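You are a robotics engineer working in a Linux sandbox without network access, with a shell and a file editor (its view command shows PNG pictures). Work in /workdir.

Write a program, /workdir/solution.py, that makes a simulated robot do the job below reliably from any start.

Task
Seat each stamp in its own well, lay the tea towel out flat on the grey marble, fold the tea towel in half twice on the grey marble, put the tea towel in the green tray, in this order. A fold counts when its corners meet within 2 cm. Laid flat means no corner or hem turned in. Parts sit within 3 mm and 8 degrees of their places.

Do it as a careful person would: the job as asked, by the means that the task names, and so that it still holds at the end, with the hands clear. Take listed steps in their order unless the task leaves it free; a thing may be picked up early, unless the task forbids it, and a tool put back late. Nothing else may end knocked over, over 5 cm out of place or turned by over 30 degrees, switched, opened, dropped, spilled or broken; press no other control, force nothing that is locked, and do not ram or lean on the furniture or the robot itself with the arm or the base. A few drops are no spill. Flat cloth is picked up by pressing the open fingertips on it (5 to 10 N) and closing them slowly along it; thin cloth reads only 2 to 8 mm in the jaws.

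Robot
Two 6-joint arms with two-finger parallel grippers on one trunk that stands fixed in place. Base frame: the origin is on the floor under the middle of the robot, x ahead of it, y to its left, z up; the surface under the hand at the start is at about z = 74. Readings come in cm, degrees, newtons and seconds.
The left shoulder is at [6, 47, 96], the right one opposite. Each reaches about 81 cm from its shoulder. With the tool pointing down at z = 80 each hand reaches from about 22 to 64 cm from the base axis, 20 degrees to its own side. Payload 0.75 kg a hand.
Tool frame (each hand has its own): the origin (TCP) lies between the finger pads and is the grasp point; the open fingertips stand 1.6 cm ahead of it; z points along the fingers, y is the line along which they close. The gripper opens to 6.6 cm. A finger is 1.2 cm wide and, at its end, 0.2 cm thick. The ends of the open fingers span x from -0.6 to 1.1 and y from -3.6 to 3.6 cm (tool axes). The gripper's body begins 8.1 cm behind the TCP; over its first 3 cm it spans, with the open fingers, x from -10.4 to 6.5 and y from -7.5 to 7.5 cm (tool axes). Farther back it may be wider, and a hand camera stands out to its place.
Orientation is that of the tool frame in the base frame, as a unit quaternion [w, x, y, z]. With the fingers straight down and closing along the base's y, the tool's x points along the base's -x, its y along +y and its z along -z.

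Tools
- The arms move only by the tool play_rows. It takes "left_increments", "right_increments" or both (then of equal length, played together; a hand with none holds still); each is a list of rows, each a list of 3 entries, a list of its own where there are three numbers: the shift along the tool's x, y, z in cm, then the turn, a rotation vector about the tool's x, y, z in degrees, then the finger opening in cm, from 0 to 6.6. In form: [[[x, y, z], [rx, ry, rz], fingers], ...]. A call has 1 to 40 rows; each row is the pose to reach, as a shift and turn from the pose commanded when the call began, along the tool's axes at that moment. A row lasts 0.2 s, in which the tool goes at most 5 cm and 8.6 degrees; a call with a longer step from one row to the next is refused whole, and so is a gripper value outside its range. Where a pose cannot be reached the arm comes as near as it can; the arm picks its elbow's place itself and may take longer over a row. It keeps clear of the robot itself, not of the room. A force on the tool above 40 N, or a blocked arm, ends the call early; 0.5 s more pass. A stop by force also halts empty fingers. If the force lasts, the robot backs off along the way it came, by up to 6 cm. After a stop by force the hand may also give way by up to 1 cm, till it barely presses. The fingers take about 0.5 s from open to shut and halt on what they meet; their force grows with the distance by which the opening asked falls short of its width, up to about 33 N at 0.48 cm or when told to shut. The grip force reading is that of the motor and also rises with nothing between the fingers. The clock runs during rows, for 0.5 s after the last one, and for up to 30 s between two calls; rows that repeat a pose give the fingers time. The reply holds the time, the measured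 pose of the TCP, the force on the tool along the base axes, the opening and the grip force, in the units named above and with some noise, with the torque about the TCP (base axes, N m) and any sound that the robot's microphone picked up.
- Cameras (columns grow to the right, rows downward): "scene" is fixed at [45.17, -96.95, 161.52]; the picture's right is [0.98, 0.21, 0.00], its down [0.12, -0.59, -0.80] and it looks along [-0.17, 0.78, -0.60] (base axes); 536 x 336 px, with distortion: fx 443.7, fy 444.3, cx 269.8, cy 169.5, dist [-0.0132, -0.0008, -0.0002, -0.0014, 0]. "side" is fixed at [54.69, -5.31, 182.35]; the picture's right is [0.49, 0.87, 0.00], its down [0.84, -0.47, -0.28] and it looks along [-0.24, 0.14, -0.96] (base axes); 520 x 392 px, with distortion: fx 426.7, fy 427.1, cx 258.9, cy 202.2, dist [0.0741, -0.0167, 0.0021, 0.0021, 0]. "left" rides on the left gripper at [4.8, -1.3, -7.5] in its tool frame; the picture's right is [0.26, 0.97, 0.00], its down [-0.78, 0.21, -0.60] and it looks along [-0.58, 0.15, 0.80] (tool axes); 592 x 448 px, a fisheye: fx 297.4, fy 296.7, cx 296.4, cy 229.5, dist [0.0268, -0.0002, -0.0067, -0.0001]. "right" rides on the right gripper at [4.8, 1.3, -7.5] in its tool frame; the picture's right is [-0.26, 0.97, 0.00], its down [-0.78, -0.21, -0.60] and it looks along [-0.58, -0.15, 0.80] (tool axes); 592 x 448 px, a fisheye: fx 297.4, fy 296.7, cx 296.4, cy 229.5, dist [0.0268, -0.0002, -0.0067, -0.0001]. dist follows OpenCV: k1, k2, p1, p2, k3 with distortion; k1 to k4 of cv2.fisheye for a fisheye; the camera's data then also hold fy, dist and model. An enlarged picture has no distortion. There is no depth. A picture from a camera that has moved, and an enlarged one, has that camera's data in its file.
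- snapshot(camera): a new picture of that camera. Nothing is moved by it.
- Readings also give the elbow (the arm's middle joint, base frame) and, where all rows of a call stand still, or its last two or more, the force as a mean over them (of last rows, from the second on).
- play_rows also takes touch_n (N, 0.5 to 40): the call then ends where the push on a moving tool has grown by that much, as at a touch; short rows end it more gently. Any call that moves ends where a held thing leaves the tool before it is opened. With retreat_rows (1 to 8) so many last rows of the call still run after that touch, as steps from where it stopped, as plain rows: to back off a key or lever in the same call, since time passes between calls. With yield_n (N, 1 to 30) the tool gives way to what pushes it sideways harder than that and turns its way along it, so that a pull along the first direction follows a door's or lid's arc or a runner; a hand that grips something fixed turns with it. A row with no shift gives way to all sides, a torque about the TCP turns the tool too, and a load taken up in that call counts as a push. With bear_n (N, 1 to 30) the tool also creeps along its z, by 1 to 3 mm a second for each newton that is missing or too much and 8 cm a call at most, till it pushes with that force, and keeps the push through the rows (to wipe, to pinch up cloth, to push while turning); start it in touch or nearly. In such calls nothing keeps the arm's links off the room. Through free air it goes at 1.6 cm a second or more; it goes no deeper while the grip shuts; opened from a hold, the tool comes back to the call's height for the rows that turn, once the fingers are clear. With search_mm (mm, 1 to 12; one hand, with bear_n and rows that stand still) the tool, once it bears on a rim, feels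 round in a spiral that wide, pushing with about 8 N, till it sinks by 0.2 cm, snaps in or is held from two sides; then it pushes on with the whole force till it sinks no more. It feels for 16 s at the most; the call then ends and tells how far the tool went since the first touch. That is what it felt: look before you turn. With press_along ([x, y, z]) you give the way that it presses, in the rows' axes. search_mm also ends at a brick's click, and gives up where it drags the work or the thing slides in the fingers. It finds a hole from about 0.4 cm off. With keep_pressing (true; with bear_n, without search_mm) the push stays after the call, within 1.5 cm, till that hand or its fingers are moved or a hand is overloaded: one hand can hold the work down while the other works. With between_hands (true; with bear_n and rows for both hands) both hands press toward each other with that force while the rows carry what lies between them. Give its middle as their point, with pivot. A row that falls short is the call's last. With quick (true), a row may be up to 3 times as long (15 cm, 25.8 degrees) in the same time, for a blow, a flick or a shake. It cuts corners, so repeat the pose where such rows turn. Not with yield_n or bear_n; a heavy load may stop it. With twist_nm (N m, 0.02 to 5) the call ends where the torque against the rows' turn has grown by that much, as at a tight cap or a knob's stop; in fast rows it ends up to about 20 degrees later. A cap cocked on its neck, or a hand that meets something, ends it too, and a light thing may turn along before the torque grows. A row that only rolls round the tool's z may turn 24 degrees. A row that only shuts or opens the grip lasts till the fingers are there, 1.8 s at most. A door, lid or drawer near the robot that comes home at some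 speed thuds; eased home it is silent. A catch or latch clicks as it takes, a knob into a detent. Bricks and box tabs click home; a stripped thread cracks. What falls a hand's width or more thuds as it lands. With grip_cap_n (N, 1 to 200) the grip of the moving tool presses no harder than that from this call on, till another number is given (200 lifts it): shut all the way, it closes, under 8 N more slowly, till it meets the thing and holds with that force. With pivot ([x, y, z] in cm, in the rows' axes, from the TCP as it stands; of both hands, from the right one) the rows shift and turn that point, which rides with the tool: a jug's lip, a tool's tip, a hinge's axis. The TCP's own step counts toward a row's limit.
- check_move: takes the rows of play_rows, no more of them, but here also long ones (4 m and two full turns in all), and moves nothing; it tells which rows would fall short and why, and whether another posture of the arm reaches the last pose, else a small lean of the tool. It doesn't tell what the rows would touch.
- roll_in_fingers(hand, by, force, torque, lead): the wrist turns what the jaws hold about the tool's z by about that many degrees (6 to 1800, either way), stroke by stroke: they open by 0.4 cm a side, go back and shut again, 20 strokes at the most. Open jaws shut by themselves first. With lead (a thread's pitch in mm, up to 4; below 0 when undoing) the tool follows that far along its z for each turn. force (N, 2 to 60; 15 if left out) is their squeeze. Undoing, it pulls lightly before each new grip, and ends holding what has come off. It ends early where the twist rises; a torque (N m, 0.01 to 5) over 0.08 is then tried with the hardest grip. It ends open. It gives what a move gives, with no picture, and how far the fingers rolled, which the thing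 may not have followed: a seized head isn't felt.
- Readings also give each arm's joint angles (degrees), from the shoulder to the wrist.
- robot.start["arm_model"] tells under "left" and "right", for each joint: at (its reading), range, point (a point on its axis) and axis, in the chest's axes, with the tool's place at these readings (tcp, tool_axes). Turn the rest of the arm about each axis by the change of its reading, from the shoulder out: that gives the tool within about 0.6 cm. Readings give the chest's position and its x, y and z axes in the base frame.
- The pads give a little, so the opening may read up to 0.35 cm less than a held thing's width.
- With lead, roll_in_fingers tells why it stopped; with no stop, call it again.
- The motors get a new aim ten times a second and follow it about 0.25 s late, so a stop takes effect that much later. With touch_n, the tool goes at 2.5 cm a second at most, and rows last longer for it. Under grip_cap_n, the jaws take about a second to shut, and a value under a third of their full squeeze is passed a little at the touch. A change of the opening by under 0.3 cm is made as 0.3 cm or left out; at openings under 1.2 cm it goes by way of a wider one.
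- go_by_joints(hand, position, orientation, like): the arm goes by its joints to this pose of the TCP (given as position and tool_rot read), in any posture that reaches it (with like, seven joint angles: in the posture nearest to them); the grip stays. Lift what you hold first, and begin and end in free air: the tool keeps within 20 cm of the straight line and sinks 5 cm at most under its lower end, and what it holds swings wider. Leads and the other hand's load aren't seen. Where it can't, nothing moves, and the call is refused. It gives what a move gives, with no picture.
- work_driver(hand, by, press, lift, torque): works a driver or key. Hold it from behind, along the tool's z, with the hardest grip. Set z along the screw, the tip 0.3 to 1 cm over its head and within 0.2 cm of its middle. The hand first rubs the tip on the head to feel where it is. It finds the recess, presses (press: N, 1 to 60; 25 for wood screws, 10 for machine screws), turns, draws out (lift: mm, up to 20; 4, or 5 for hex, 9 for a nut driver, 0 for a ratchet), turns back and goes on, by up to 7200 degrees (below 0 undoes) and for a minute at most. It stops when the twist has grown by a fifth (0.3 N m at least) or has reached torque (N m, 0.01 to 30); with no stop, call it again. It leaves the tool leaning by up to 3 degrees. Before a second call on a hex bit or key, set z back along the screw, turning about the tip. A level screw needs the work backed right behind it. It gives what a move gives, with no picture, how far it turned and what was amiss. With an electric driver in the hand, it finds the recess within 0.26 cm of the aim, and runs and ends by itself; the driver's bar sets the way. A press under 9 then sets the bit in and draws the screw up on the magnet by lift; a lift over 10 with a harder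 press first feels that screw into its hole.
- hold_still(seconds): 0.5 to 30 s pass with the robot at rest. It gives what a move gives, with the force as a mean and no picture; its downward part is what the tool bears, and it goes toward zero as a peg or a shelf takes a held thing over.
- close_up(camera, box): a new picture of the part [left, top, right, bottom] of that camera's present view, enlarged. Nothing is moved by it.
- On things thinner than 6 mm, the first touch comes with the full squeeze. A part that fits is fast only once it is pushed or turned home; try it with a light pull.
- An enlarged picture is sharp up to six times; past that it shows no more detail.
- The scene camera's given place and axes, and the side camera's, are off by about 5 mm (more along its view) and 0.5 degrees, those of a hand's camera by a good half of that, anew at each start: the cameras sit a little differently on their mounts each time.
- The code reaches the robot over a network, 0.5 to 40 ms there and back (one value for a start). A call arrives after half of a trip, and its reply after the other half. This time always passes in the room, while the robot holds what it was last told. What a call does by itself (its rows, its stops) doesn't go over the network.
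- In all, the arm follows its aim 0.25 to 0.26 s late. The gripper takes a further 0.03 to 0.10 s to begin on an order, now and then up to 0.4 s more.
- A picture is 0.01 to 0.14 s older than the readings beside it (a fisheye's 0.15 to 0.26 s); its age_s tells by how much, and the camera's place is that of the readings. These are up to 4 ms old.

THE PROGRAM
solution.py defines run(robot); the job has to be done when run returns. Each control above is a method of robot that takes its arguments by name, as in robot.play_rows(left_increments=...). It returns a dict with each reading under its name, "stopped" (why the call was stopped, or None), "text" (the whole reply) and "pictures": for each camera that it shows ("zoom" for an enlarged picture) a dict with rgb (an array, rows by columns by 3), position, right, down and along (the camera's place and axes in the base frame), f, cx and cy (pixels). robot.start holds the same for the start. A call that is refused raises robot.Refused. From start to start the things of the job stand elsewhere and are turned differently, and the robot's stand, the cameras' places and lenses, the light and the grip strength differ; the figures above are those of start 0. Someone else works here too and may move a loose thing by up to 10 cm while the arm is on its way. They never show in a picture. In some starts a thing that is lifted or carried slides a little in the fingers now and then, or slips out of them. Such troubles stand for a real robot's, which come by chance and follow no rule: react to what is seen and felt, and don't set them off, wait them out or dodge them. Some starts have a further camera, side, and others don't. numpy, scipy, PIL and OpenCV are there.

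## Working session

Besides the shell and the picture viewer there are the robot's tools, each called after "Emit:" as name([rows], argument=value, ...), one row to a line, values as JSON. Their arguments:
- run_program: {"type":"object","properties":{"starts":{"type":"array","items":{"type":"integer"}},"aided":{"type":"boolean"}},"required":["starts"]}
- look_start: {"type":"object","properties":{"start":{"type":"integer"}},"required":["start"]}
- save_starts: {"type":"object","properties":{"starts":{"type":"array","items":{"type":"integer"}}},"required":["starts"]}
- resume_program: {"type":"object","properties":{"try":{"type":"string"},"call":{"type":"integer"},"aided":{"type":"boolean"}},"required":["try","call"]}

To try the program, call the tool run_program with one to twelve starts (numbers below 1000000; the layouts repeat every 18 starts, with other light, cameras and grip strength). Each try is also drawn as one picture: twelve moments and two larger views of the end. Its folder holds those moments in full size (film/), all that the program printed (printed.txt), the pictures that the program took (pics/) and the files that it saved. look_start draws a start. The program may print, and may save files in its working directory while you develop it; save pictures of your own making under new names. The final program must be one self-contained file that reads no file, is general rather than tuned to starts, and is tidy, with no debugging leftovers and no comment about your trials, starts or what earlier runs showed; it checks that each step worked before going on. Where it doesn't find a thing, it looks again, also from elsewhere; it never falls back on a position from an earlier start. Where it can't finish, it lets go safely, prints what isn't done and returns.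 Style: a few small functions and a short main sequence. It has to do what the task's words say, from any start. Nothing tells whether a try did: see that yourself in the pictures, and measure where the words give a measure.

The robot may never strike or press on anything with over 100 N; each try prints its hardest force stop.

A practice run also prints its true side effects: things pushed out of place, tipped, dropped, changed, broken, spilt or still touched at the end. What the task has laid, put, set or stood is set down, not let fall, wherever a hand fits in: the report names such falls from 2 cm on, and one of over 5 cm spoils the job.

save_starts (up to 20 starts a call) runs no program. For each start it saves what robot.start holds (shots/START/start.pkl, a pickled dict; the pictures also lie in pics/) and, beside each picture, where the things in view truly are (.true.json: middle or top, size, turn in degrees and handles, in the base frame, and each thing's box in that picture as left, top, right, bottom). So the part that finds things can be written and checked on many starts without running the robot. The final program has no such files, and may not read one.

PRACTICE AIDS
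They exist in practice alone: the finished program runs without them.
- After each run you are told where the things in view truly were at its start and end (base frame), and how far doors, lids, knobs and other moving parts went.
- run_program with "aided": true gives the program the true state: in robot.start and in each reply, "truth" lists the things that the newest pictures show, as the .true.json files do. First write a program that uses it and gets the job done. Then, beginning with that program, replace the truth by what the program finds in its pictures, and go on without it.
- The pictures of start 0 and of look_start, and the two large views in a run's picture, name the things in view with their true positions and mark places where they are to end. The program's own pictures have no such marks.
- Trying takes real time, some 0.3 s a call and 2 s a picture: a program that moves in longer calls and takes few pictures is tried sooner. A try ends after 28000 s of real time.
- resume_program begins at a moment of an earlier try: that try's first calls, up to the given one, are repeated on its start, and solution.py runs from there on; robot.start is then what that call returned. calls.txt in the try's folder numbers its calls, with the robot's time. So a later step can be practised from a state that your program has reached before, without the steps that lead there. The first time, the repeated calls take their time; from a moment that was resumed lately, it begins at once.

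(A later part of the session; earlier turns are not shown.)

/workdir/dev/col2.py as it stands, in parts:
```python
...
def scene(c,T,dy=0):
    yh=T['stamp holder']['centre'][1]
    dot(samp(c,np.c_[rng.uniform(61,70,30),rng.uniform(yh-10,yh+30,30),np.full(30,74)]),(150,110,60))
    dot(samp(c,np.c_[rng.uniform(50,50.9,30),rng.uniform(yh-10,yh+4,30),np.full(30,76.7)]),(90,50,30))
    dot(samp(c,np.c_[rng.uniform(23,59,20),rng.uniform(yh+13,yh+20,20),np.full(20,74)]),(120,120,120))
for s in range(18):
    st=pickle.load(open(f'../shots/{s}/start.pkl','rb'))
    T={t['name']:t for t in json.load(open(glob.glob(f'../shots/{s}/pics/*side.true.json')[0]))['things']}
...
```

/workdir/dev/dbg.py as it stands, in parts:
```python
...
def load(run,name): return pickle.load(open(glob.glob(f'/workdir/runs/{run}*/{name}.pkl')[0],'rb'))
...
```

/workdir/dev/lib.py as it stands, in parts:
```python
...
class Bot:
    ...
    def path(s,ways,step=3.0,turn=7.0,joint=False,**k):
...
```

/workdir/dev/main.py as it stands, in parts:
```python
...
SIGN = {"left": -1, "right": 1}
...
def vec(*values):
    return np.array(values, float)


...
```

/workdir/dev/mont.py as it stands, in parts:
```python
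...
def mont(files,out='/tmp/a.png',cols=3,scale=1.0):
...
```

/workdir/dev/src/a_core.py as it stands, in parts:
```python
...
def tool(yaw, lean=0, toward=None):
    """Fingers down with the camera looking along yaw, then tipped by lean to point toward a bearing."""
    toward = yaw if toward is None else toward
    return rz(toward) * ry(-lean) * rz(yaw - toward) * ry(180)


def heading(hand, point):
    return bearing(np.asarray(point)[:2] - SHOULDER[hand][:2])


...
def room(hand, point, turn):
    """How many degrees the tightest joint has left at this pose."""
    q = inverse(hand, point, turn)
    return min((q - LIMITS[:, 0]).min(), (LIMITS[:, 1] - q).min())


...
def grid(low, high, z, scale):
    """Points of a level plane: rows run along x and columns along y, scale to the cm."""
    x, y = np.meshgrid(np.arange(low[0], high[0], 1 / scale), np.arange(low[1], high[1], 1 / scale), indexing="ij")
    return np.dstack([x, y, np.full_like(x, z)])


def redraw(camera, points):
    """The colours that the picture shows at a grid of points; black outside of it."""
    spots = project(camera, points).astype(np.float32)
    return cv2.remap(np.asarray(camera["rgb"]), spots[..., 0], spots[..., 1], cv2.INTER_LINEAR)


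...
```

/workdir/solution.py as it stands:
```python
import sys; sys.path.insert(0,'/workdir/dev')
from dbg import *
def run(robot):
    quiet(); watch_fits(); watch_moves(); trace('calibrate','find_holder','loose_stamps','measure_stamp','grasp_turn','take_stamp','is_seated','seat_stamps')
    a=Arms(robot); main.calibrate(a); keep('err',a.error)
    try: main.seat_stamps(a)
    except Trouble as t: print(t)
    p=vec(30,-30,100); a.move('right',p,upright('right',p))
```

```bash
cd /workdir; cat dev/dbg.py; cat dev/mont.py; cat dev/build.py; ls runs; ls runs/021_start20 | head -30
```

```text
"""dev helpers: logging arms, state save/restore for resume"""
import sys,time,pickle,os,glob
sys.path.insert(0,'/workdir/dev')
import main
from main import *
np.set_printoptions(precision=2,suppress=True,linewidth=200)
T0=time.time()
_call=Arms.call
def call(self,control,**k):
    r=_call(self,control,**k)
    extra=[l for l in r['text'].split('\n') if l and not l.startswith(('time','left_','right_','chest','left joints','right joints','stops so'))]
    if extra: print('   note:',r['time'],control,extra)
    return r
Arms.call=call
def show(a,tag,*hs):
    print(f"[{a.read['time']:.1f}s/{time.time()-T0:.0f}s] {tag}",*[f"{h} at {a.pose(h)[0]} off {a.pose(h)[0]-a.goal(h)[0]} F{a.read[h+'_force']} gap {a.gap(h)} q{a.joints(h).round().astype(int)}" for h in hs])
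def thing(src,name):
    for t in (src.read if isinstance(src,Arms) else src).get('truth') or []:
        if t['name']==name: return t
def keep(name,obj): pickle.dump(obj,open(name+'.pkl','wb'))
def load(run,name): return pickle.load(open(glob.glob(f'/workdir/runs/{run}*/{name}.pkl')[0],'rb'))
def quiet():
    sys.stdout=open('log.txt','w',buffering=1)
def draw(pic,solids,pose,spots=None):
    im=np.array(pic['rgb']).copy()
    if spots is not None:
        for u,v in spots.astype(int): im[v,u]=(0,255,255)
    for s in solids:
        c=project(pic,placed(s,pose)); cv2.polylines(im,[np.int32(cv2.convexHull(np.float32(c))*16)],True,(0,0,0),1,cv2.LINE_AA,4)
    return im
NPIC=[0]
def save(tag,im):
    os.makedirs('dbg',exist_ok=True); NPIC[0]+=1; cv2.imwrite(f'dbg/{NPIC[0]:03d}_{tag}.jpg',np.ascontiguousarray(im[...,::-1])); return NPIC[0]
def short(v):
    if isinstance(v,np.ndarray): return str(v) if v.size<25 else f'array{v.shape}'
    if isinstance(v,(tuple,list)): return '('+', '.join(short(x) for x in v[:8])+')'
    if isinstance(v,Rot): return 'R'
    if isinstance(v,dict): return 'pic' if 'rgb' in v else '{'+', '.join(f'{k}:{short(x)}' for k,x in v.items())+'}'
    if isinstance(v,Arms): return ''
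    if isinstance(v,float): return f'{v:.2f}'
    return str(v)
ARMS=[None]
def trace(*names):
    for n in names:
        def wrapf(f,n):
            def g(*a,**k):
                if a and isinstance(a[0],Arms): ARMS[0]=a[0]
                try: r=f(*a,**k)
                except Trouble as e:
                    print(f'[{ARMS[0].read["time"]:.0f}s] {n} raised',e); raise
                A=ARMS[0]
                print(f'[{A.read["time"] if A else 0:.0f}s/{time.time()-T0:.0f}] {n}{short([x for x in a if isinstance(x,str)])} ->',short(r)); return r
            return g
        setattr(main,n,wrapf(getattr(main,n),n))
def watch_fits():
    _fo=main.fit_outline
    def fo(picture,solids,spots,g,f):
        r=_fo(picture,solids,spots,g,f); n=save('fit',draw(picture,solids,r[0],spots)); keep(f'dbg/{n:03d}',(picture,g,f)); print('     fit',n,r[0],round(r[1],2),'moved',r[0]-g[0]); return r
    main.fit_outline=fo

def watch_moves():
    _lo=Arms.lower_onto
    def lo(s,h,p,R,**k):
        r=_lo(s,h,p,R,**k); print('     lower_onto miss',s.pose(h)[0]-p,s.gap(h)); return r
    Arms.lower_onto=lo
    _ph=main.press_home
    def ph(a,seat,turn):
        r=_ph(a,seat,turn); print('     press_home',r,a.pose('right')[0]-seat,a.read['right_force']); return r
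    main.press_home=ph
import sys, numpy as np
from PIL import Image, ImageDraw
def mont(files,out='/tmp/a.png',cols=3,scale=1.0):
    ims=[Image.open(f).convert('RGB') if isinstance(f,str) else Image.fromarray(f) for f in files]
    ims=[i.resize((int(i.width*scale),int(i.height*scale)),Image.LANCZOS) for i in ims]
    w=max(i.width for i in ims);h=max(i.height for i in ims)
    rows=(len(ims)+cols-1)//cols
    M=Image.new('RGB',(w*min(cols,len(ims)),h*rows))
    for k,i in enumerate(ims):
        if isinstance(files[k],str): ImageDraw.Draw(i).text((2,2),files[k].split('/')[-1][:-4],fill=(255,0,255))
        M.paste(i,((k%cols)*w,(k//cols)*h))
    M.save(out)
if __name__=='__main__':
    mont(sys.argv[3:],cols=int(sys.argv[1]),scale=float(sys.argv[2]))
import glob
open('/workdir/dev/main.py','w').write('\n\n'.join(open(f).read() for f in sorted(glob.glob('/workdir/dev/src/*.py'))))
002_start0
003_start0
004_start0
005_start3
006_start3
007_start3
008_start3
009_start3
010_start3
011_start3
012_start3
013_start3
014_start3
015_start3
016_start3
016_start4
017_start1
017_start3
017_start8
018_start3
019_start1
019_start3
020_start1
020_start3
021_start20
021_start25
021_start26
021_start31
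021_start35
021_start47
calls.txt
dbg
err.pkl
film
film.png
log.txt
pics
printed.txt
solution.py
```

```bash
cd /workdir; cat runs/013_start3/solution.py; echo ------; cat runs/014_start3/solution.py; echo -----; cat runs/015_start3/solution.py; echo; cat dev/lib.py | head -150; python3 -c "
import json,glob
for f in sorted(glob.glob('shots/3/pics/*scene.true.json')):
    for t in json.load(open(f))['things']:
        if 'towel' in t['name'] or 'tray' in t['name'] or 'marble' in t['name']: print(t)
"
```

```text
import sys; sys.path.insert(0,'/workdir/dev')
from lib import *
def take(b,h):
    b.still(1.5); look(b,'scene',25,55,-12,40,74,130); C=b.towel()
    c=C[np.argmin(C[:,2])]; R=tool(heading(h,c),80); z=R.apply([0,0,1])
    assert c[2]>83
    b.jump(h,c-10*z+A(0,0,-3),R,6.6); b.show('pre',h); b.snap(h); c=b.towel()[np.argmin(C[:,2])]
    b.go(h,c-1.5*z+A(0,0,-2.5),R); b.snap(h); b.settle(h,c-1.5*z+A(0,0,4),R); b.snap(h); b.show('at',h)
    b.go(h,g=0); b.show('shut',h); b.snap(h); b.towel()
    assert b.r[h+'_finger_gap']>0.05
def run(robot):
    b=Bot(robot); b.grip={'left':6.6,'right':0}
    take(b,'left')
    b.jump('left',*W('left',(42,20,105),least=50)); b.show('l','left')
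    b.jump('right',*W('right',(34,-10,112),least=50)); b.show('r','right')
    b.path({'left':[W('left',(42,32,110),least=40)],'right':[W('right',(34,-10,110),least=40)]},step=2)
    b.still(1.5);b.show('swap','left','right'); look(b,'scene',25,55,-12,40,74,110); b.towel()
    b.path({'left':[W('left',(42,35,110),least=40)]},step=1)
    b.still(1.5);b.show('swap','left','right'); look(b,'scene',25,55,-12,40,74,110); b.towel()
------
import sys; sys.path.insert(0,'/workdir/dev')
from lib import *
def run(robot):
    b=Bot(robot); b.grip={'left':0,'right':0}
    b.path({'left':[W('left',(60,31,104),least=20),W('left',(58,32,97),least=20),W('left',(40,37,78),least=0)],'right':[W('right',(45,-12,104),least=20),W('right',(43,-11,97),least=20),W('right',(25,-6,78),least=0)]},step=2)
    b.show('laid','left','right'); b.truth=None; b.towel()
    b.path({h:[(None,None,3)] for h in SIGN})
    b.path({h:[(b.cmd[h][0]+A(0,0,10),None,None)] for h in SIGN})
    b.path({'left':[W('left',(30,55,100))],'right':[W('right',(25,-30,100))]})
    look(b,'scene',20,65,-12,42,74); look(b,'side',20,65,-12,42,74); b.towel()
-----
import sys; sys.path.insert(0,'/workdir/dev')
from lib import *
def trial(b,name,close,off,g=3.0,lean=0):
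    h='left'; C=b.corners(); c=C[1]; e=unit((C[0]-c)*[1,1,0]); n=np.cross(e,[0,0,1.]); n*=np.sign(n@(C[2]-c))
    y=unit(close[0]*e+close[1]*n); yaw=np.degrees(np.arctan2(y[1],y[0]))-90; yaw=heading(h,c)+wrap(yaw-heading(h,c),180)
    R=tool(yaw,lean,np.degrees(np.arctan2(y[1],y[0]))); z=R.apply([0,0,1.]); x=R.apply([1.,0,0])
    tcp=lambda c,up: c+off[0]*e+off[1]*n-1.6*z-0.25*x+A(0,0,up+g/2*np.sin(np.radians(lean)))
    b.go(h,tcp(c,7),R,6.6); b.go(h,tcp(c,3),R); t=blue_tip(b,h,c,-e-n); print(name,'seen',t,'true',c)
    b.go(h,g=g); b.settle(h,tcp(t,1),R,0.15)
    b.rows(h,[g]*6,bear_n=6); b.show('bear',h); print('   tip rel',(b.pose(h)[0]-tcp(t,0)).round(2))
    b.rows(h,[g/2,0],bear_n=6); b.show('shut',h)
    p=b.pose(h)[0]; b.go(h,p+A(0,0,7)+1.5*(e+n),step=2); b.show('up',h); print('   corner-tcp',(b.corners()[1]-b.pose(h)[0]).round(1)); spot(b,'scene',b.pose(h)[0]); 
    b.go(h,p+A(0,0,1.0),step=1.5); b.go(h,g=g); b.go(h,p+A(0,0,10)); spot(b,'scene',p); b.towel()
def run(robot):
    b=Bot(robot); b.go('left',A(50,25,90),tool(-20))
    trial(b,'V2',(1,-1),(1.8,1.8))
    trial(b,'V3',(0,1),(1.5,0.8))
    trial(b,'V1',(1,1),(1.8,1.8))
    trial(b,'V5',(1,0),(2.2,1.0))

import numpy as np, time, pickle, cv2
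from scipy.spatial.transform import Rotation as Rot
SHOULDER={'left':np.array([6.,47,96]),'right':np.array([6.,-47,96])}
SIGN={'left':-1,'right':1}; OTHER={'left':'right','right':'left'}
UPPER,FORE,HAND,CRANK=30.58,30.0,19.97,11.25
LIMITS=np.array([[-175,175],[-104,70],[2,178],[-175,175],[-105,126],[-175,175.]])
TABLE=74.0
def A(*a): return np.array(a,float)
def unit(v):
    v=np.asarray(v,float); return v/max(np.linalg.norm(v),1e-9)
def rz(a): return Rot.from_euler('z',a,degrees=True)
def ry(a): return Rot.from_euler('y',a,degrees=True)
def wrap(a,period=360): return (a+period/2)%period-period/2
def tool(yaw,lean=0,toward=None):
    toward=yaw if toward is None else toward
    return rz(toward)*ry(-lean)*rz(yaw-toward)*ry(180)
def heading(h,p):
    d=np.asarray(p)[:2]-SHOULDER[h][:2]; return np.degrees(np.arctan2(d[1],d[0]))
def fk(h,q):
    s=SIGN[h]; B=rz(s*q[0]); F=B*ry(q[1]+q[2]); R=F*rz(s*q[3])*ry(q[4])*rz(s*q[5])
    return SHOULDER[h]+(B*ry(q[1]+CRANK)).apply([0,0,UPPER])+F.apply([0,0,FORE])+R.apply([0,0,HAND]),R
def ik(h,p,R,near=None):
    s=SIGN[h]; w=np.asarray(p,float)-R.apply([0,0,HAND])-SHOULDER[h]; d=np.linalg.norm(w)
    hd=np.degrees(np.arctan2(w[1],w[0])); tip=np.degrees(np.arctan2(np.hypot(w[0],w[1]),w[2]))
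    a=np.degrees(np.arccos(np.clip((UPPER**2+d*d-FORE**2)/(2*UPPER*d),-1,1))); c=np.degrees(np.arccos(np.clip((FORE**2+d*d-UPPER**2)/(2*FORE*d),-1,1)))
    q2=tip-a-CRANK; M=((rz(hd)*ry(tip+c)).inv()*R).as_matrix()
    roll=np.degrees(np.arctan2(M[1,2],M[0,2])); bend=np.degrees(np.arccos(np.clip(M[2,2],-1,1)))
    best=None
    for r,b in((roll,bend),(wrap(roll+180),-bend)):
        N=(rz(r)*ry(b)).inv().as_matrix()@M
        q=A(s*hd,q2,tip+c-q2,s*r,b,s*np.degrees(np.arctan2(N[1,0],N[0,0])))
        cost=abs(q[3]) if near is None else np.abs(q-near)[3:].sum()
        if best is None or cost<best[0]: best=cost,q
    return best[1]
def room(q):
    return -1e3 if q is None else min((q-LIMITS[:,0]).min(),(LIMITS[:,1]-q).min(),q[2]-CRANK-12)
def lean_for(h,p,yaw=None,least=0,margin=4):
    hd=heading(h,p); yaw=hd if yaw is None else yaw
    for l in range(least,120,2):
        R=tool(yaw,l,hd)
        if room(ik(h,p,R))>=margin: return R
    print('unreachable',h,p); return tool(yaw,least,hd)
class Bot:
    def __init__(s,robot):
        s.robot=robot; s.r=dict(robot.start)
        if 'left_position' not in s.r: s.r.update(robot.hold_still(seconds=0.5))
        s.grip={h:(min(6.6,s.r[h+'_finger_gap']) if s.r[h+'_grasp_force']<5 else 0.0) for h in SIGN}
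        s.cmd={h:s.pose(h) for h in SIGN}; s.t0=time.time(); s.log=[]
    def pose(s,h):
        q=s.r[h+'_tool_rot']
        return np.array(s.r[h+'_position'],float), Rot.from_quat([q[1],q[2],q[3],q[0]])
    def joints(s,h): return np.delete(np.array(s.r[h+'_joint angles'],float),2)
    def take(s,r):
        s.r.update(r)
        extra=[l for l in r['text'].split('\n') if not l.startswith(('time','left_','right_','chest','left joints','right joints','stops so'))]
        if extra: print('   note:',extra)
        return r
    def still(s,t): return s.take(s.robot.hold_still(seconds=t))
    def play(s,seq,**k):
        N=len(next(iter(seq.values())))
        for a in range(0,N,40):
            rows={}
            for h in seq:
                p0,R0=s.cmd[h]
                rows[h+'_increments']=[[R0.inv().apply(p-p0).tolist(),np.degrees((R0.inv()*R).as_rotvec()).tolist(),float(np.clip(g,0,6.6))] for p,R,g in seq[h][a:a+40]]
            r=s.take(s.robot.play_rows(**rows,**k)); cut=bool(r['stopped']) or 'out of reach' in r['text']
            for h in seq:
                p,R,s.grip[h]=seq[h][a:a+40][-1]
                s.cmd[h]=s.pose(h) if cut else (p,R)
                if 'bear_n' in k and not cut:
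                    z=R.apply([0,0,1.]); s.cmd[h]=(p+z*(z@(s.pose(h)[0]-p)),R)
                s.log.append((h,s.cmd[h][0],s.cmd[h][1].as_quat(),s.pose(h)[0],s.pose(h)[1].as_quat(),s.joints(h),cut,list(k)))
            if cut: return False
        return True
    def path(s,ways,step=3.0,turn=7.0,joint=False,**k):
        cur={h:(*s.cmd[h],s.grip[h]) for h in ways}; seq={h:[] for h in ways}
        for i in range(len(next(iter(ways.values())))):
            nxt={}; at={}; n=1
            for h in ways:
                p,R,g=ways[h][i]; p0,R0,g0=cur[h]
                p,R,g=nxt[h]=(p0 if p is None else np.asarray(p,float),R0 if R is None else R,g0 if g is None else g)
                if joint:
                    q0=ik(h,p0,R0,s.joints(h) if i==0 else None); q1=ik(h,p,R)
                    at[h]=lambda f,h=h,q0=q0,q1=q1: fk(h,q0+f*(q1-q0))
                else:
                    at[h]=lambda f,p0=p0,p=p,R0=R0,w=(R0.inv()*R).as_rotvec(): (p0+f*(p-p0),R0*Rot.from_rotvec(f*w))
                S=[at[h](f) for f in np.linspace(0,1,9)]
                n=max(n,int(np.ceil(8*max(max(np.linalg.norm(v[0]-u[0])/step,np.degrees((u[1].inv()*v[1]).magnitude())/turn) for u,v in zip(S,S[1:])))))
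            for h in ways:
                seq[h]+=[(*at[h](j/n),cur[h][2]+j/n*(nxt[h][2]-cur[h][2])) for j in range(1,n+1)]
            cur=nxt
        return s.play(seq,**k)
    def go(s,h,p=None,R=None,g=None,**k): return s.path({h:[(p,R,g)]},**k)
    def jump(s,h,p,R,g=None):
        if g is not None and abs(g-s.grip[h])>0.1: s.go(h,g=g)
        x,y,z,w=R.as_quat(); q=ik(h,p,R)
        r=s.take(s.robot.go_by_joints(hand=h,position=np.asarray(p,float).tolist(),orientation=[w,x,y,z],like=np.insert(q,2,0).tolist()))
        s.cmd[h]=s.pose(h) if r['stopped'] else (np.asarray(p,float),R)
        s.log.append((h,s.cmd[h][0],s.cmd[h][1].as_quat(),s.pose(h)[0],s.pose(h)[1].as_quat(),s.joints(h),False,['jump']))
    def settle(s,h,p,R,tol=0.25,tries=3,**k):
        for i in range(tries):
            m,M=s.pose(h)
            if np.linalg.norm(m-p)<tol: break
            if not s.go(h,s.cmd[h][0]+p-m,R*M.inv()*s.cmd[h][1],**k): break
    def rows(s,h,gs,**k): return s.play({h:[(*s.cmd[h],g) for g in gs]},**k)
    def show(s,tag,*hs):
        print(f"[{s.r['time']:.1f}s/{time.time()-s.t0:.0f}s] {tag}",*[f"{h} {s.r[h+'_position']} F{s.r[h+'_force']} gap {s.r[h+'_finger_gap']} gf {s.r[h+'_grasp_force']} q{s.joints(h).round().astype(int)}" for h in hs])
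    def snap(s,c):
        r=s.robot.snapshot(camera=c); s.truth=r.get('truth'); return r['pictures'][c]
    def zoom(s,c,box):
        r=s.robot.close_up(camera=c,box=[float(b) for b in box]); s.truth=r.get('truth'); return r['pictures']['zoom']
    def thing(s,name):
        for src in (getattr(s,'truth',None),s.r.get('truth')):
            for t in src or []:
                if t['name']==name: return t
    def corners(s):
        s.truth=None
        t=s.thing('tea towel'); return None if t is None else np.array(t['own_corners'])
    def towel(s):
        t=s.thing('tea towel'); print('   towel',t['own_corners'],t['lies_open'],'top',t['top_z']); return np.array(t['own_corners'])
def project(c,P):
    P=np.asarray(P,float); d=P-c['position']; x,y,z=d@c['right'],d@c['down'],d@c['along']
    k=c.get('dist'); m=c.get('model')
    if m=='fisheye':
        r=np.hypot(x,y)+1e-12; t=np.arctan2(r,z); td=t*(1+k[0]*t**2+k[1]*t**4+k[2]*t**6+k[3]*t**8); u,v=x*td/r,y*td/r
    else:
        z=np.maximum(z,1e-3); u,v=x/z,y/z
        if k is not None:
            r2=u*u+v*v; g=1+k[0]*r2+k[1]*r2**2+k[4]*r2**3
            u,v=u*g+2*k[2]*u*v+k[3]*(r2+2*u*u),v*g+k[2]*(r2+2*v*v)+2*k[3]*u*v
    return np.stack([c['f']*u+c['cx'],c.get('fy',c['f'])*v+c['cy']],-1)
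def look(b,cam,x0,x1,y0,y1,z0=74,z1=None):
    c=b.robot.start['pictures'][cam] if cam in b.robot.start.get('pictures',{}) else None
    if c is None:
        b.cams=getattr(b,'cams',{})
        if cam not in b.cams: b.cams[cam]=b.snap(cam)
        c=b.cams[cam]
    uv=project(c,[[x,y,z] for x in(x0,x1) for y in(y0,y1) for z in(z0,z1 or z0)])
    H,W=c['rgb'].shape[:2]
    lo=np.clip(uv.min(0),0,[W,H]);hi=np.clip(uv.max(0),0,[W,H])
    return b.zoom(cam,[*lo,*hi])
def W(h,p,g=None,least=0,yaw=None):
    p=A(*p); return (p,lean_for(h,p,yaw,least),g)
def flat_view(c,x0,x1,y0,y1,res=10,z=74.1):
    """picture redrawn on the level plane: rows = x, columns = y"""
    X,Y=np.meshgrid(np.arange(x0,x1,1/res),np.arange(y0,y1,1/res),indexing='ij')
    uv=project(c,np.stack([X,Y,np.full_like(X,z)],-1)).astype(np.float32)
    return cv2.remap(np.asarray(c['rgb']),uv[...,0],uv[...,1],cv2.INTER_LINEAR),X,Y
def blueness(im):
    f=im.astype(np.float32)+8
{'name': 'tea towel', 'centre': [39.1, 15.1, 76.0], 'corners': [[32.9, 28.4, 74.1], [34.8, 6.5, 74.7], [46.7, 5.0, 75.3], [45.8, 20.7, 75.6]], 'top_z': 82.6, 'own_corners': [[41.6, 1.1, 74.1], [45.0, 14.7, 74.1], [32.0, 25.9, 74.1], [31.2, 15.6, 74.1]], 'lies_open': 0.21, 'box': [200, 185, 287, 240]}
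{'name': 'grey marble', 'top': [41.0, 15.0, 74.0], 'size': [50.0, 38.0], 'yaw': -90.0}
{'name': 'towel tray', 'top': [39.0, 49.5, 74.4], 'size': [19.1, 25.6], 'yaw': -90.0}
```

View /workdir/runs/014_start3/film.png

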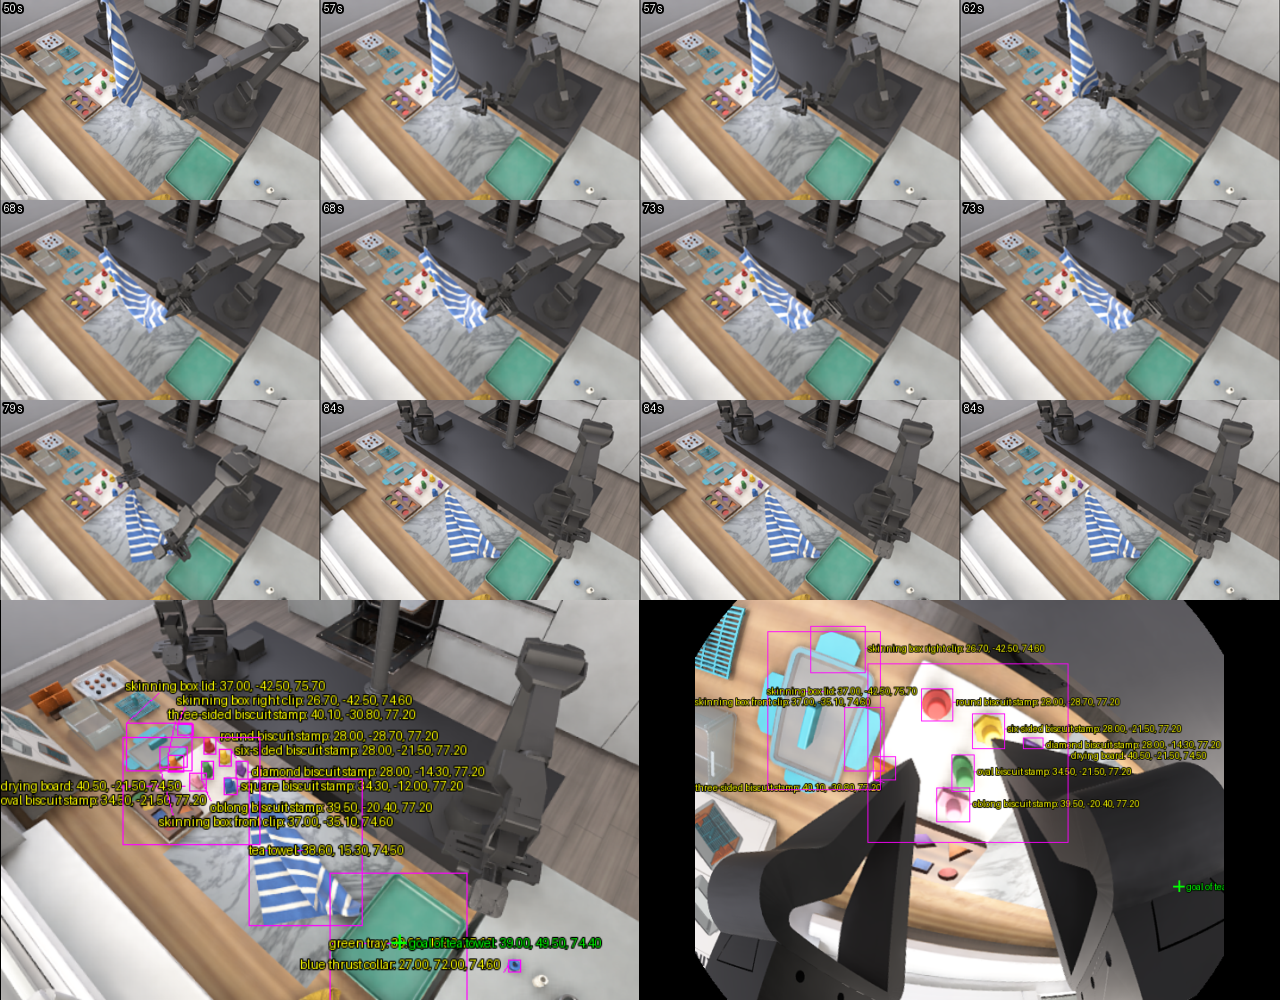

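```bash
cd /workdir; cat > dev/h1.py <<'E'
import sys; sys.path.insert(0,'/workdir/dev')
from dbg import *
from mont import mont
import json
ims=[]
for s in range(18):
    S=pickle.load(open(f'shots/{s}/start.pkl','rb'))
    th={}
    for f in glob.glob(f'shots/{s}/pics/*.true.json'):
        for t in json.load(open(f))['things']: th[t['name']]=t
    t=th['tea towel']; C=np.array(t['own_corners']); c=np.array(t['centre'])
    print(s,list(S['pictures']),c,C.ravel(),t['top_z'],t['lies_open'],th['grey marble']['top'][1],th.get('towel tray',{}).get('top'),th.get('towel tray',{}).get('yaw'))
    p=S['pictures']['left']
    G=grid(c-18,c+18,75,8); im=redraw(p,G).copy()
    for i,k in enumerate(C):
        eye=p['position']; k2=eye+(k-eye)*(75-eye[2])/(k[2]-eye[2])
        u,v=((k2-G[0,0])[[1,0]]*8).astype(int); cv2.circle(im,(u,v),4,(255,0,0),-1); cv2.putText(im,str(i),(u+4,v),0,0.5,(255,0,0),2)
    cv2.putText(im,str(s),(4,20),0,0.7,(255,255,0),2)
    ims.append(im)
mont(ims,cols=6,scale=0.9)
E
python3 dev/h1.py
```

```text
0 ['scene', 'right', 'left', 'side'] [40.2 24.  75.6] [40.7  9.8 74.1 46.1 22.7 74.1 33.3 34.6 74.1 37.  27.4 76.8] 79.0 0.24 15.0 [39.8, 46.5, 74.4] -97.0
1 ['scene', 'right', 'left', 'side'] [39.9 30.8 75.8] [41.3 16.2 74.1 45.8 30.3 74.1 33.  41.7 74.1 35.  32.3 75.6] 81.6 0.21 25.0 [39.2, 56.6, 74.4] -83.0
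2 ['scene', 'right', 'left', 'side'] [37.9 28.4 75.8] [39.  15.1 74.1 43.9 29.3 74.1 32.1 39.6 74.1 32.9 31.1 76.6] 79.9 0.2 25.0 [39.6, 56.6, 74.4] -78.0
3 ['scene', 'right', 'left', 'side'] [39.1 15.1 76. ] [41.6  1.1 74.1 45.  14.7 74.1 32.  25.9 74.1 31.2 15.6 74.1] 82.6 0.21 15.0 [39.0, 49.5, 74.4] -90.0
4 ['scene', 'right', 'left', 'side'] [38.8 14.7 75.9] [41.   0.6 74.1 44.5 13.3 74.1 32.8 25.9 74.1 35.9 16.9 77.2] 80.1 0.21 15.0 [39.6, 49.3, 74.4] -90.0
5 ['scene', 'right', 'left', 'side'] [40.1 14.5 75.9] [42.6  0.1 74.1 46.3 14.8 74.1 33.3 25.6 74.1 31.4 11.6 74.2] 82.4 0.23 15.0 [40.1, 47.7, 74.4] -83.0
6 ['scene', 'right', 'left', 'side'] [42.5 19.7 75.9] [41.1  5.9 74.1 47.6 18.4 74.1 37.  32.1 74.1 38.9 23.2 76.8] 79.7 0.22 15.0 [39.9, 48.6, 74.4] -92.0
7 ['scene', 'right', 'left', 'side'] [42.4 16.1 76.2] [42.5  2.  74.1 48.3 15.3 74.1 36.4 26.2 74.1 38.7 16.  78.1] 81.0 0.2 15.0 [40.4, 47.6, 74.4] -89.0
8 ['scene', 'right', 'left', 'side'] [36.1  6.6 76. ] [38.2 -7.8 74.1 41.7  5.4 74.1 28.4 16.1 74.1 32.7  9.  77. ] 80.0 0.21 5.0 [40.8, 36.4, 74.4] -88.0
9 ['scene', 'right', 'left', 'side'] [37.7 21.2 75.9] [38.7  8.  74.1 43.  22.6 74.1 29.7 32.1 74.1 35.6 23.5 77.4] 79.5 0.2 15.0 [39.4, 48.3, 74.4] -84.0
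10 ['scene', 'right', 'left', 'side'] [36.2 18.1 75.9] [38.4  4.9 74.1 42.3 17.3 74.1 29.1 28.1 74.1 32.6 19.4 77.5] 79.9 0.21 15.0 [41.4, 49.3, 74.4] -91.0
11 ['scene', 'right', 'left', 'side'] [36.1 17.8 76. ] [37.5  4.4 74.1 41.8 17.6 74.1 28.6 26.4 74.1 32.1 16.2 77.8] 81.1 0.2 15.0 [40.5, 49.0, 74.4] -88.0
12 ['scene', 'right', 'left', 'side'] [40.5 22.2 75.9] [41.2  8.1 74.1 46.8 20.7 74.1 35.6 32.8 74.1 34.4 24.4 75.4] 81.5 0.21 15.0 [40.1, 47.8, 74.4] -93.0
13 ['scene', 'right', 'left', 'side'] [41.3 16.9 75.7] [40.6  2.8 74.1 47.1 16.2 74.1 35.8 28.5 74.1 44.8 20.7 77.6] 79.0 0.21 15.0 [40.9, 48.0, 74.4] -95.0
14 ['scene', 'right', 'left', 'side'] [42.9 23.4 75.9] [41.9  9.3 74.1 48.7 23.  74.1 36.9 34.3 74.1 35.  26.7 74.5] 81.6 0.2 15.0 [41.1, 48.9, 74.4] -87.0
15 ['scene', 'right', 'left', 'side'] [38.7 14.9 76. ] [40.   1.8 74.1 44.3 13.2 74.1 32.3 27.4 74.1 35.4 17.8 77.2] 80.0 0.2 15.0 [40.6, 48.8, 74.4] -93.0
16 ['scene', 'right', 'left', 'side'] [41.9 20.6 75.9] [42.8  7.1 74.1 48.3 19.  74.1 36.8 33.2 74.1 36.  21.5 76.1] 81.7 0.21 15.0 [41.1, 46.8, 74.4] -93.0
17 ['scene', 'right', 'left', 'side'] [34.9 23.1 75.9] [37.4  9.1 74.1 41.1 23.6 74.2 27.9 33.9 74.1 30.  25.8 76.5] 80.6 0.21 15.0 [39.2, 48.5, 74.4] -94.0
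```

View /tmp/a.png

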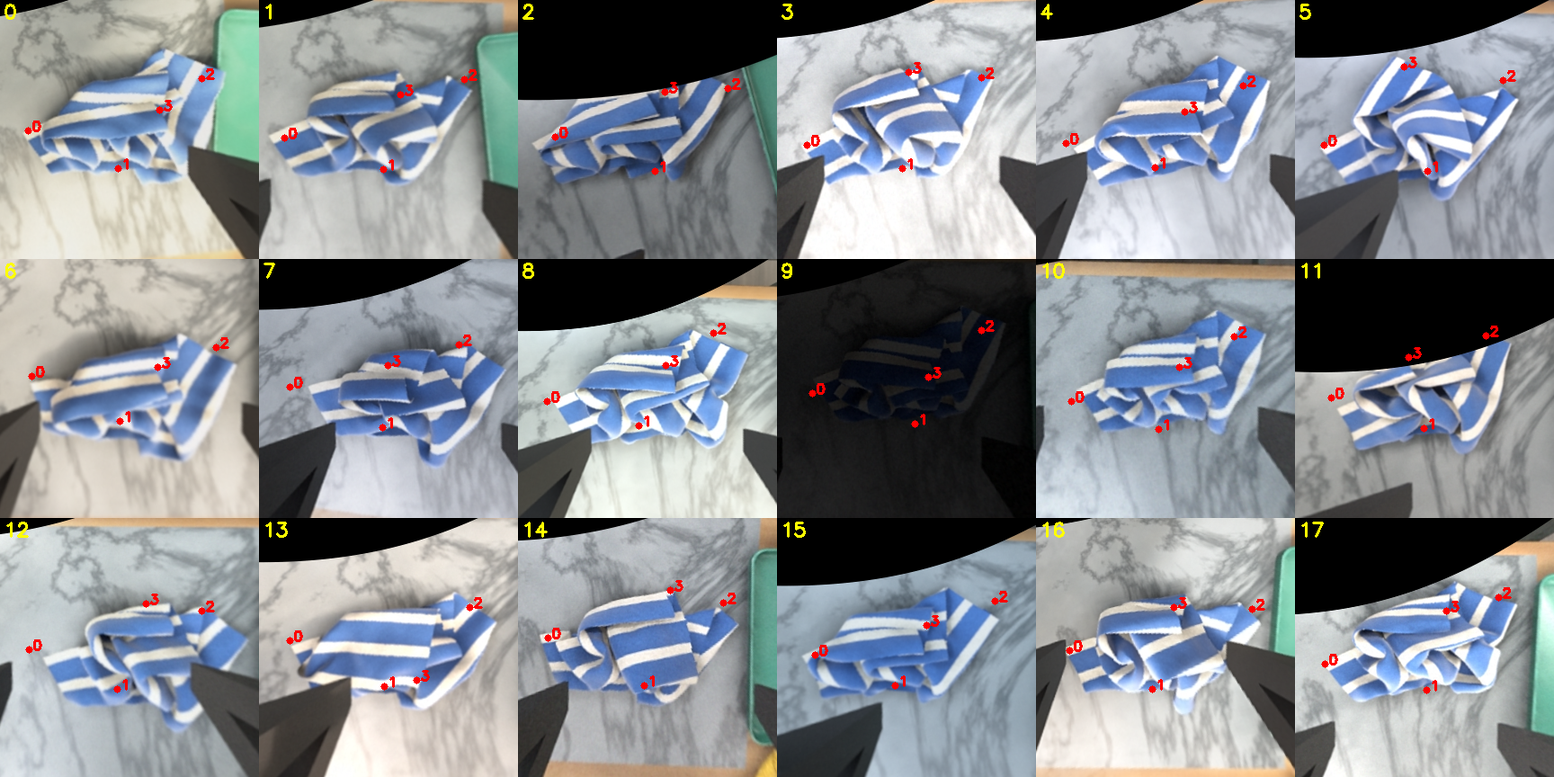

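```bash
cd /workdir; cat runs/015_start3/printed.txt | cut -c1-200; python3 - <<'E'
import pickle,numpy as np
for s in range(18):
    S=pickle.load(open(f'shots/{s}/start.pkl','rb'))
    print(s,{k:int(np.median(v['rgb'])) for k,v in S['pictures'].items()},end='; ')
E
python3 dev/mont.py 3 0.8 shots/9/pics/*_scene.png shots/9/pics/*_left.png shots/9/pics/*_right.png; tail -5 runs/021_start20/calls.txt
```

```text
V2 seen [55.65 23.2  74.1 ] true [56.2 23.4 74.1]
[94.9s/15s] bear left [53.6, 22.88, 75.76] F[-6.9, 4.4, 9.2] gap 3.0 gf 0.1 q[27 51 68  0 60 30]
   tip rel [ 0.24 -0.16  0.06]
[96.5s/19s] shut left [53.74, 22.72, 75.73] F[-1.9, 0.8, 10.6] gap 0.0 gf 25.9 q[27 51 68  0 60 31]
[97.8s/22s] up left [52.03, 23.37, 79.86] F[17.2, -8.6, -6.0] gap 0.0 gf 26.3 q[27 45 72  0 65 31]
   corner-tcp [ 4.9  0.6 -5.8]
   towel [[28.9, -10.0, 74.1], [57.3, 22.8, 74.1], [40.9, 39.2, 74.3], [42.4, 7.8, 74.1]] 0.43 top 78.1
V3 seen [56.8 22.3 74.1] true [57.3 22.8 74.1]
[109.4s/46s] bear left [55.3, 21.77, 75.68] F[-14.3, 7.3, 12.0] gap 3.0 gf 1.2 q[27 55 59  0 65 76]
   tip rel [-0.08 -0.11 -0.02]
[111.3s/52s] shut left [55.35, 21.75, 75.72] F[-1.5, 0.9, 8.3] gap 0.23 gf 32.9 q[27 55 59  0 65 76]
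[112.7s/56s] up left [53.62, 22.4, 80.12] F[17.4, -9.0, -4.8] gap 0.23 gf 32.9 q[27 49 64  0 70 76]
   corner-tcp [ 1.3  0.8 -2.3]
   towel [[29.7, -9.7, 74.1], [58.1, 22.8, 74.1], [42.2, 39.2, 74.4], [43.4, 8.1, 74.1]] 0.43 top 78.1
V1 seen [57.55 23.65 74.1 ] true [58.1 22.8 74.1]
[127.1s/86s] bear left [55.35, 23.17, 76.13] F[3.7, -0.6, 1.7] gap 3.0 gf 0.0 q[ 26  53  63   0  63 -60]
   tip rel [ 0.32 -0.06  0.43]
[128.0s/89s] shut left [55.41, 23.15, 76.11] F[-1.0, 1.4, 3.7] gap 0.0 gf 25.7 q[ 26  53  63   0  62 -60]
[129.3s/91s] up left [53.71, 23.8, 81.12] F[18.0, -8.1, -4.3] gap 0.0 gf 26.3 q[ 26  45  68   0  67 -60]
   corner-tcp [ 4.5 -1.  -7. ]
   towel [[29.7, -9.7, 74.1], [58.2, 22.8, 74.1], [42.2, 39.2, 74.4], [43.4, 8.1, 74.1]] 0.43 top 78.1
V5 seen [57.55 22.95 74.1 ] true [58.2 22.8 74.1]
[141.0s/115s] bear left [55.49, 21.74, 75.74] F[-16.2, 8.0, 10.0] gap 3.0 gf 0.2 q[ 27  56  58   0  66 -14]
   tip rel [-0.05 -0.05  0.04]
[147.2s/135s] shut left [55.74, 21.6, 75.72] F[-9.3, 4.6, 8.8] gap 0.3 gf 3.2 q[ 27  56  58   0  65 -14]
[148.5s/140s] up left [54.0, 22.28, 79.73] F[18.6, -9.4, -5.3] gap 0.15 gf 32.9 q[ 27  50  62   0  70 -14]
   corner-tcp [ 1.8  1.4 -3.8]
   towel [[31.2, -9.3, 74.1], [59.8, 23.5, 74.1], [44.7, 39.2, 74.6], [44.7, 8.4, 74.1]] 0.43 top 78.2
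0 {'scene': 131, 'right': 142, 'left': 157, 'side': 122}; 1 {'scene': 144, 'right': 162, 'left': 142, 'side': 145}; 2 {'scene': 122, 'right': 137, 'left': 105, 'side': 119}; 3 {'scene': 144, 'right': 172, 'left': 171, 'side': 116}; 4 {'scene': 123, 'right': 151, 'left': 161, 'side': 128}; 5 {'scene': 91, 'right': 108, 'left': 146, 'side': 120}; 6 {'scene': 147, 'right': 115, 'left': 144, 'side': 113}; 7 {'scene': 117, 'right': 159, 'left': 132, 'side': 122}; 8 {'scene': 128, 'right': 136, 'left': 161, 'side': 116}; 9 {'scene': 131, 'right': 182, 'left': 16, 'side': 124}; 10 {'scene': 125, 'right': 146, 'left': 137, 'side': 130}; 11 {'scene': 106, 'right': 156, 'left': 133, 'side': 114}; 12 {'scene': 153, 'right': 159, 'left': 144, 'side': 129}; 13 {'scene': 143, 'right': 131, 'left': 158, 'side': 123}; 14 {'scene': 143, 'right': 156, 'left': 139, 'side': 118}; 15 {'scene': 120, 'right': 156, 'left': 131, 'side': 113}; 16 {'scene': 132, 'right': 148, 'left': 151, 'side': 127}; 17 {'scene': 106, 'right': 149, 'left': 168, 'side': 156}; 240 304.4 s play_rows
241 305.6 s play_rows
242 306.6 s hold_still
243 306.6 s close_up
244 310.0 s play_rows
```

View /tmp/a.png

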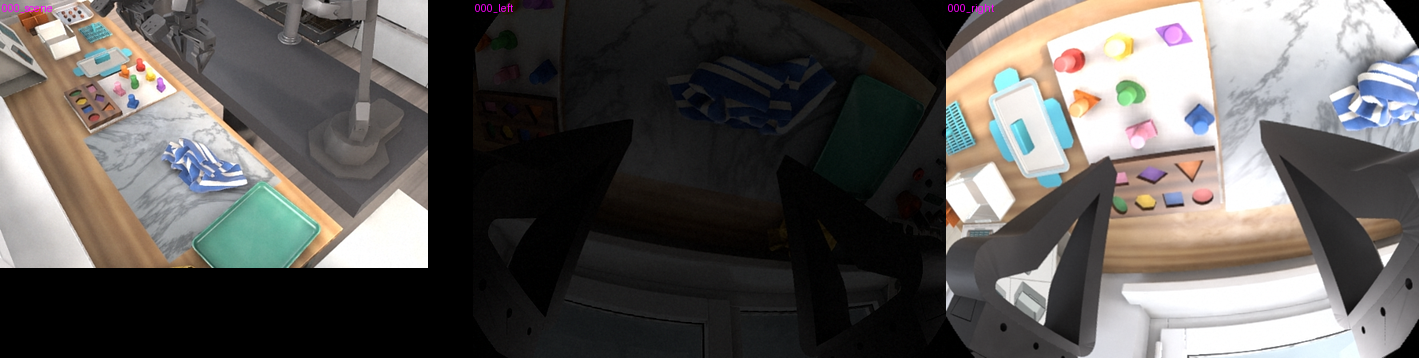

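```bash
cd /workdir; python3 - <<'E'
import glob,numpy as np,cv2
out=[]
for f in sorted(glob.glob('runs/0*/pics/*.png')+glob.glob('runs/0*/pics/*.jpg')):
    im=cv2.imread(f); g=im.mean(2); sharp=cv2.Laplacian(cv2.GaussianBlur(g,(0,0),1),cv2.CV_64F).std()
    out.append((np.median(g),sharp,f))
print(len(out)); out.sort()
for o in out[:8]+out[-4:]: print(o)
out.sort(key=lambda o:o[1])
for o in out[:5]: print(o)
E
cat > dev/h2.py <<'E'
import sys; sys.path.insert(0,'/workdir/dev')
from dbg import *
def lean_needed(h,p,toward,yaw):
    for l in range(0,90,2):
        R=tool(yaw,l,toward)
        if room(h,p,R)>=5: return l
    return 99
for h,ys in (('right',(-20,-10,0,5,10,15,20)),('left',(-20,-10,0,10,20,30,45,55))):
    print(h,'x=',(23,30,37,44,51,58))
    for y in ys:
        print(y,[lean_needed(h,vec(x,y,75.7),heading(h,(x,y)),heading(h,(x,y))) for x in (23,30,37,44,51,58)], 'along y',[lean_needed(h,vec(x,y,75.7),90*SIGN[h],90*SIGN[h]) for x in (23,30,37,44,51,58)],'along x',[lean_needed(h,vec(x,y,75.7),0,0) for x in (23,30,37,44,51,58)],'z130',[lean_needed(h,vec(x,y,130),heading(h,(x,y)),heading(h,(x,y))) for x in (23,30,37,44,51,58)])
E
python3 dev/h2.py
```

```text
1044
(np.float64(58.0), np.float64(4.978094331099755), 'runs/008_start3/pics/057_left.png')
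(np.float64(89.0), np.float64(2.5685099040967816), 'runs/019_start1/pics/312_zoom.png')
(np.float64(90.0), np.float64(5.901293696623366), 'runs/010_start3/pics/041_right.png')
(np.float64(91.0), np.float64(5.050741673660437), 'runs/012_start3/pics/062_left.png')
(np.float64(91.33333333333333), np.float64(2.683901376376977), 'runs/021_start31/pics/196_zoom.png')
(np.float64(91.33333333333333), np.float64(2.691811143335352), 'runs/021_start25/pics/226_zoom.png')
(np.float64(92.0), np.float64(2.662670910120799), 'runs/021_start31/pics/169_zoom.png')
(np.float64(92.0), np.float64(2.7433594865427775), 'runs/021_start25/pics/169_zoom.png')
(np.float64(219.33333333333334), np.float64(2.7690761833863453), 'runs/021_start35/pics/060_zoom.png')
(np.float64(224.33333333333334), np.float64(2.2662560291586233), 'runs/021_start25/pics/217_zoom.png')
(np.float64(230.33333333333334), np.float64(2.3166433842078624), 'runs/019_start3/pics/439_zoom.png')
(np.float64(237.66666666666666), np.float64(1.5012380075608667), 'runs/017_start8/pics/078_zoom.png')
(np.float64(178.0), np.float64(1.448463678222527), 'runs/017_start1/pics/081_zoom.png')
(np.float64(237.66666666666666), np.float64(1.5012380075608667), 'runs/017_start8/pics/078_zoom.png')
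(np.float64(164.66666666666666), np.float64(1.5891813188162618), 'runs/017_start1/pics/075_zoom.png')
(np.float64(198.33333333333334), np.float64(1.635655620042195), 'runs/017_start8/pics/084_zoom.png')
(np.float64(142.66666666666666), np.float64(1.6739527468723803), 'runs/020_start1/pics/087_zoom.png')
right x= (23, 30, 37, 44, 51, 58)
-20 [0, 0, 0, 0, 0, 0] along y [0, 0, 0, 0, 0, 0] along x [0, 0, 0, 0, 0, 0] z130 [20, 22, 32, 40, 50, 62]
-10 [0, 0, 0, 0, 0, 16] along y [0, 0, 0, 0, 0, 99] along x [0, 0, 0, 0, 0, 22] z130 [30, 36, 44, 52, 62, 74]
0 [0, 0, 0, 6, 20, 42] along y [0, 0, 0, 8, 34, 99] along x [0, 0, 0, 10, 38, 99] z130 [46, 52, 58, 66, 78, 99]
5 [0, 0, 6, 18, 34, 99] along y [0, 0, 8, 24, 99, 99] along x [0, 0, 12, 99, 99, 99] z130 [54, 60, 66, 76, 88, 99]
10 [4, 10, 20, 34, 99, 99] along y [4, 12, 24, 99, 99, 99] along x [10, 99, 99, 99, 99, 99] z130 [64, 70, 76, 88, 99, 99]
15 [18, 26, 38, 99, 99, 99] along y [18, 28, 99, 99, 99, 99] along x [99, 99, 99, 99, 99, 99] z130 [76, 82, 99, 99, 99, 99]
20 [36, 52, 99, 99, 99, 99] along y [40, 99, 99, 99, 99, 99] along x [99, 99, 99, 99, 99, 99] z130 [99, 99, 99, 99, 99, 99]
left x= (23, 30, 37, 44, 51, 58)
-20 [36, 52, 99, 99, 99, 99] along y [40, 99, 99, 99, 99, 99] along x [99, 99, 99, 99, 99, 99] z130 [99, 99, 99, 99, 99, 99]
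-10 [4, 10, 20, 34, 99, 99] along y [4, 12, 24, 99, 99, 99] along x [10, 99, 99, 99, 99, 99] z130 [64, 70, 76, 88, 99, 99]
0 [0, 0, 0, 6, 20, 42] along y [0, 0, 0, 8, 34, 99] along x [0, 0, 0, 10, 38, 99] z130 [46, 52, 58, 66, 78, 99]
10 [0, 0, 0, 0, 0, 16] along y [0, 0, 0, 0, 0, 99] along x [0, 0, 0, 0, 0, 22] z130 [30, 36, 44, 52, 62, 74]
20 [0, 0, 0, 0, 0, 0] along y [0, 0, 0, 0, 0, 0] along x [0, 0, 0, 0, 0, 0] z130 [20, 22, 32, 40, 50, 62]
30 [0, 0, 0, 0, 0, 0] along y [0, 0, 0, 0, 0, 0] along x [0, 0, 0, 0, 0, 0] z130 [18, 18, 22, 32, 44, 54]
45 [0, 0, 0, 0, 0, 0] along y [0, 0, 0, 0, 0, 0] along x [0, 0, 0, 0, 0, 0] z130 [22, 18, 20, 26, 38, 50]
55 [0, 0, 0, 0, 0, 0] along y [0, 0, 0, 0, 0, 0] along x [0, 0, 0, 0, 0, 0] z130 [20, 18, 20, 28, 40, 50]
```

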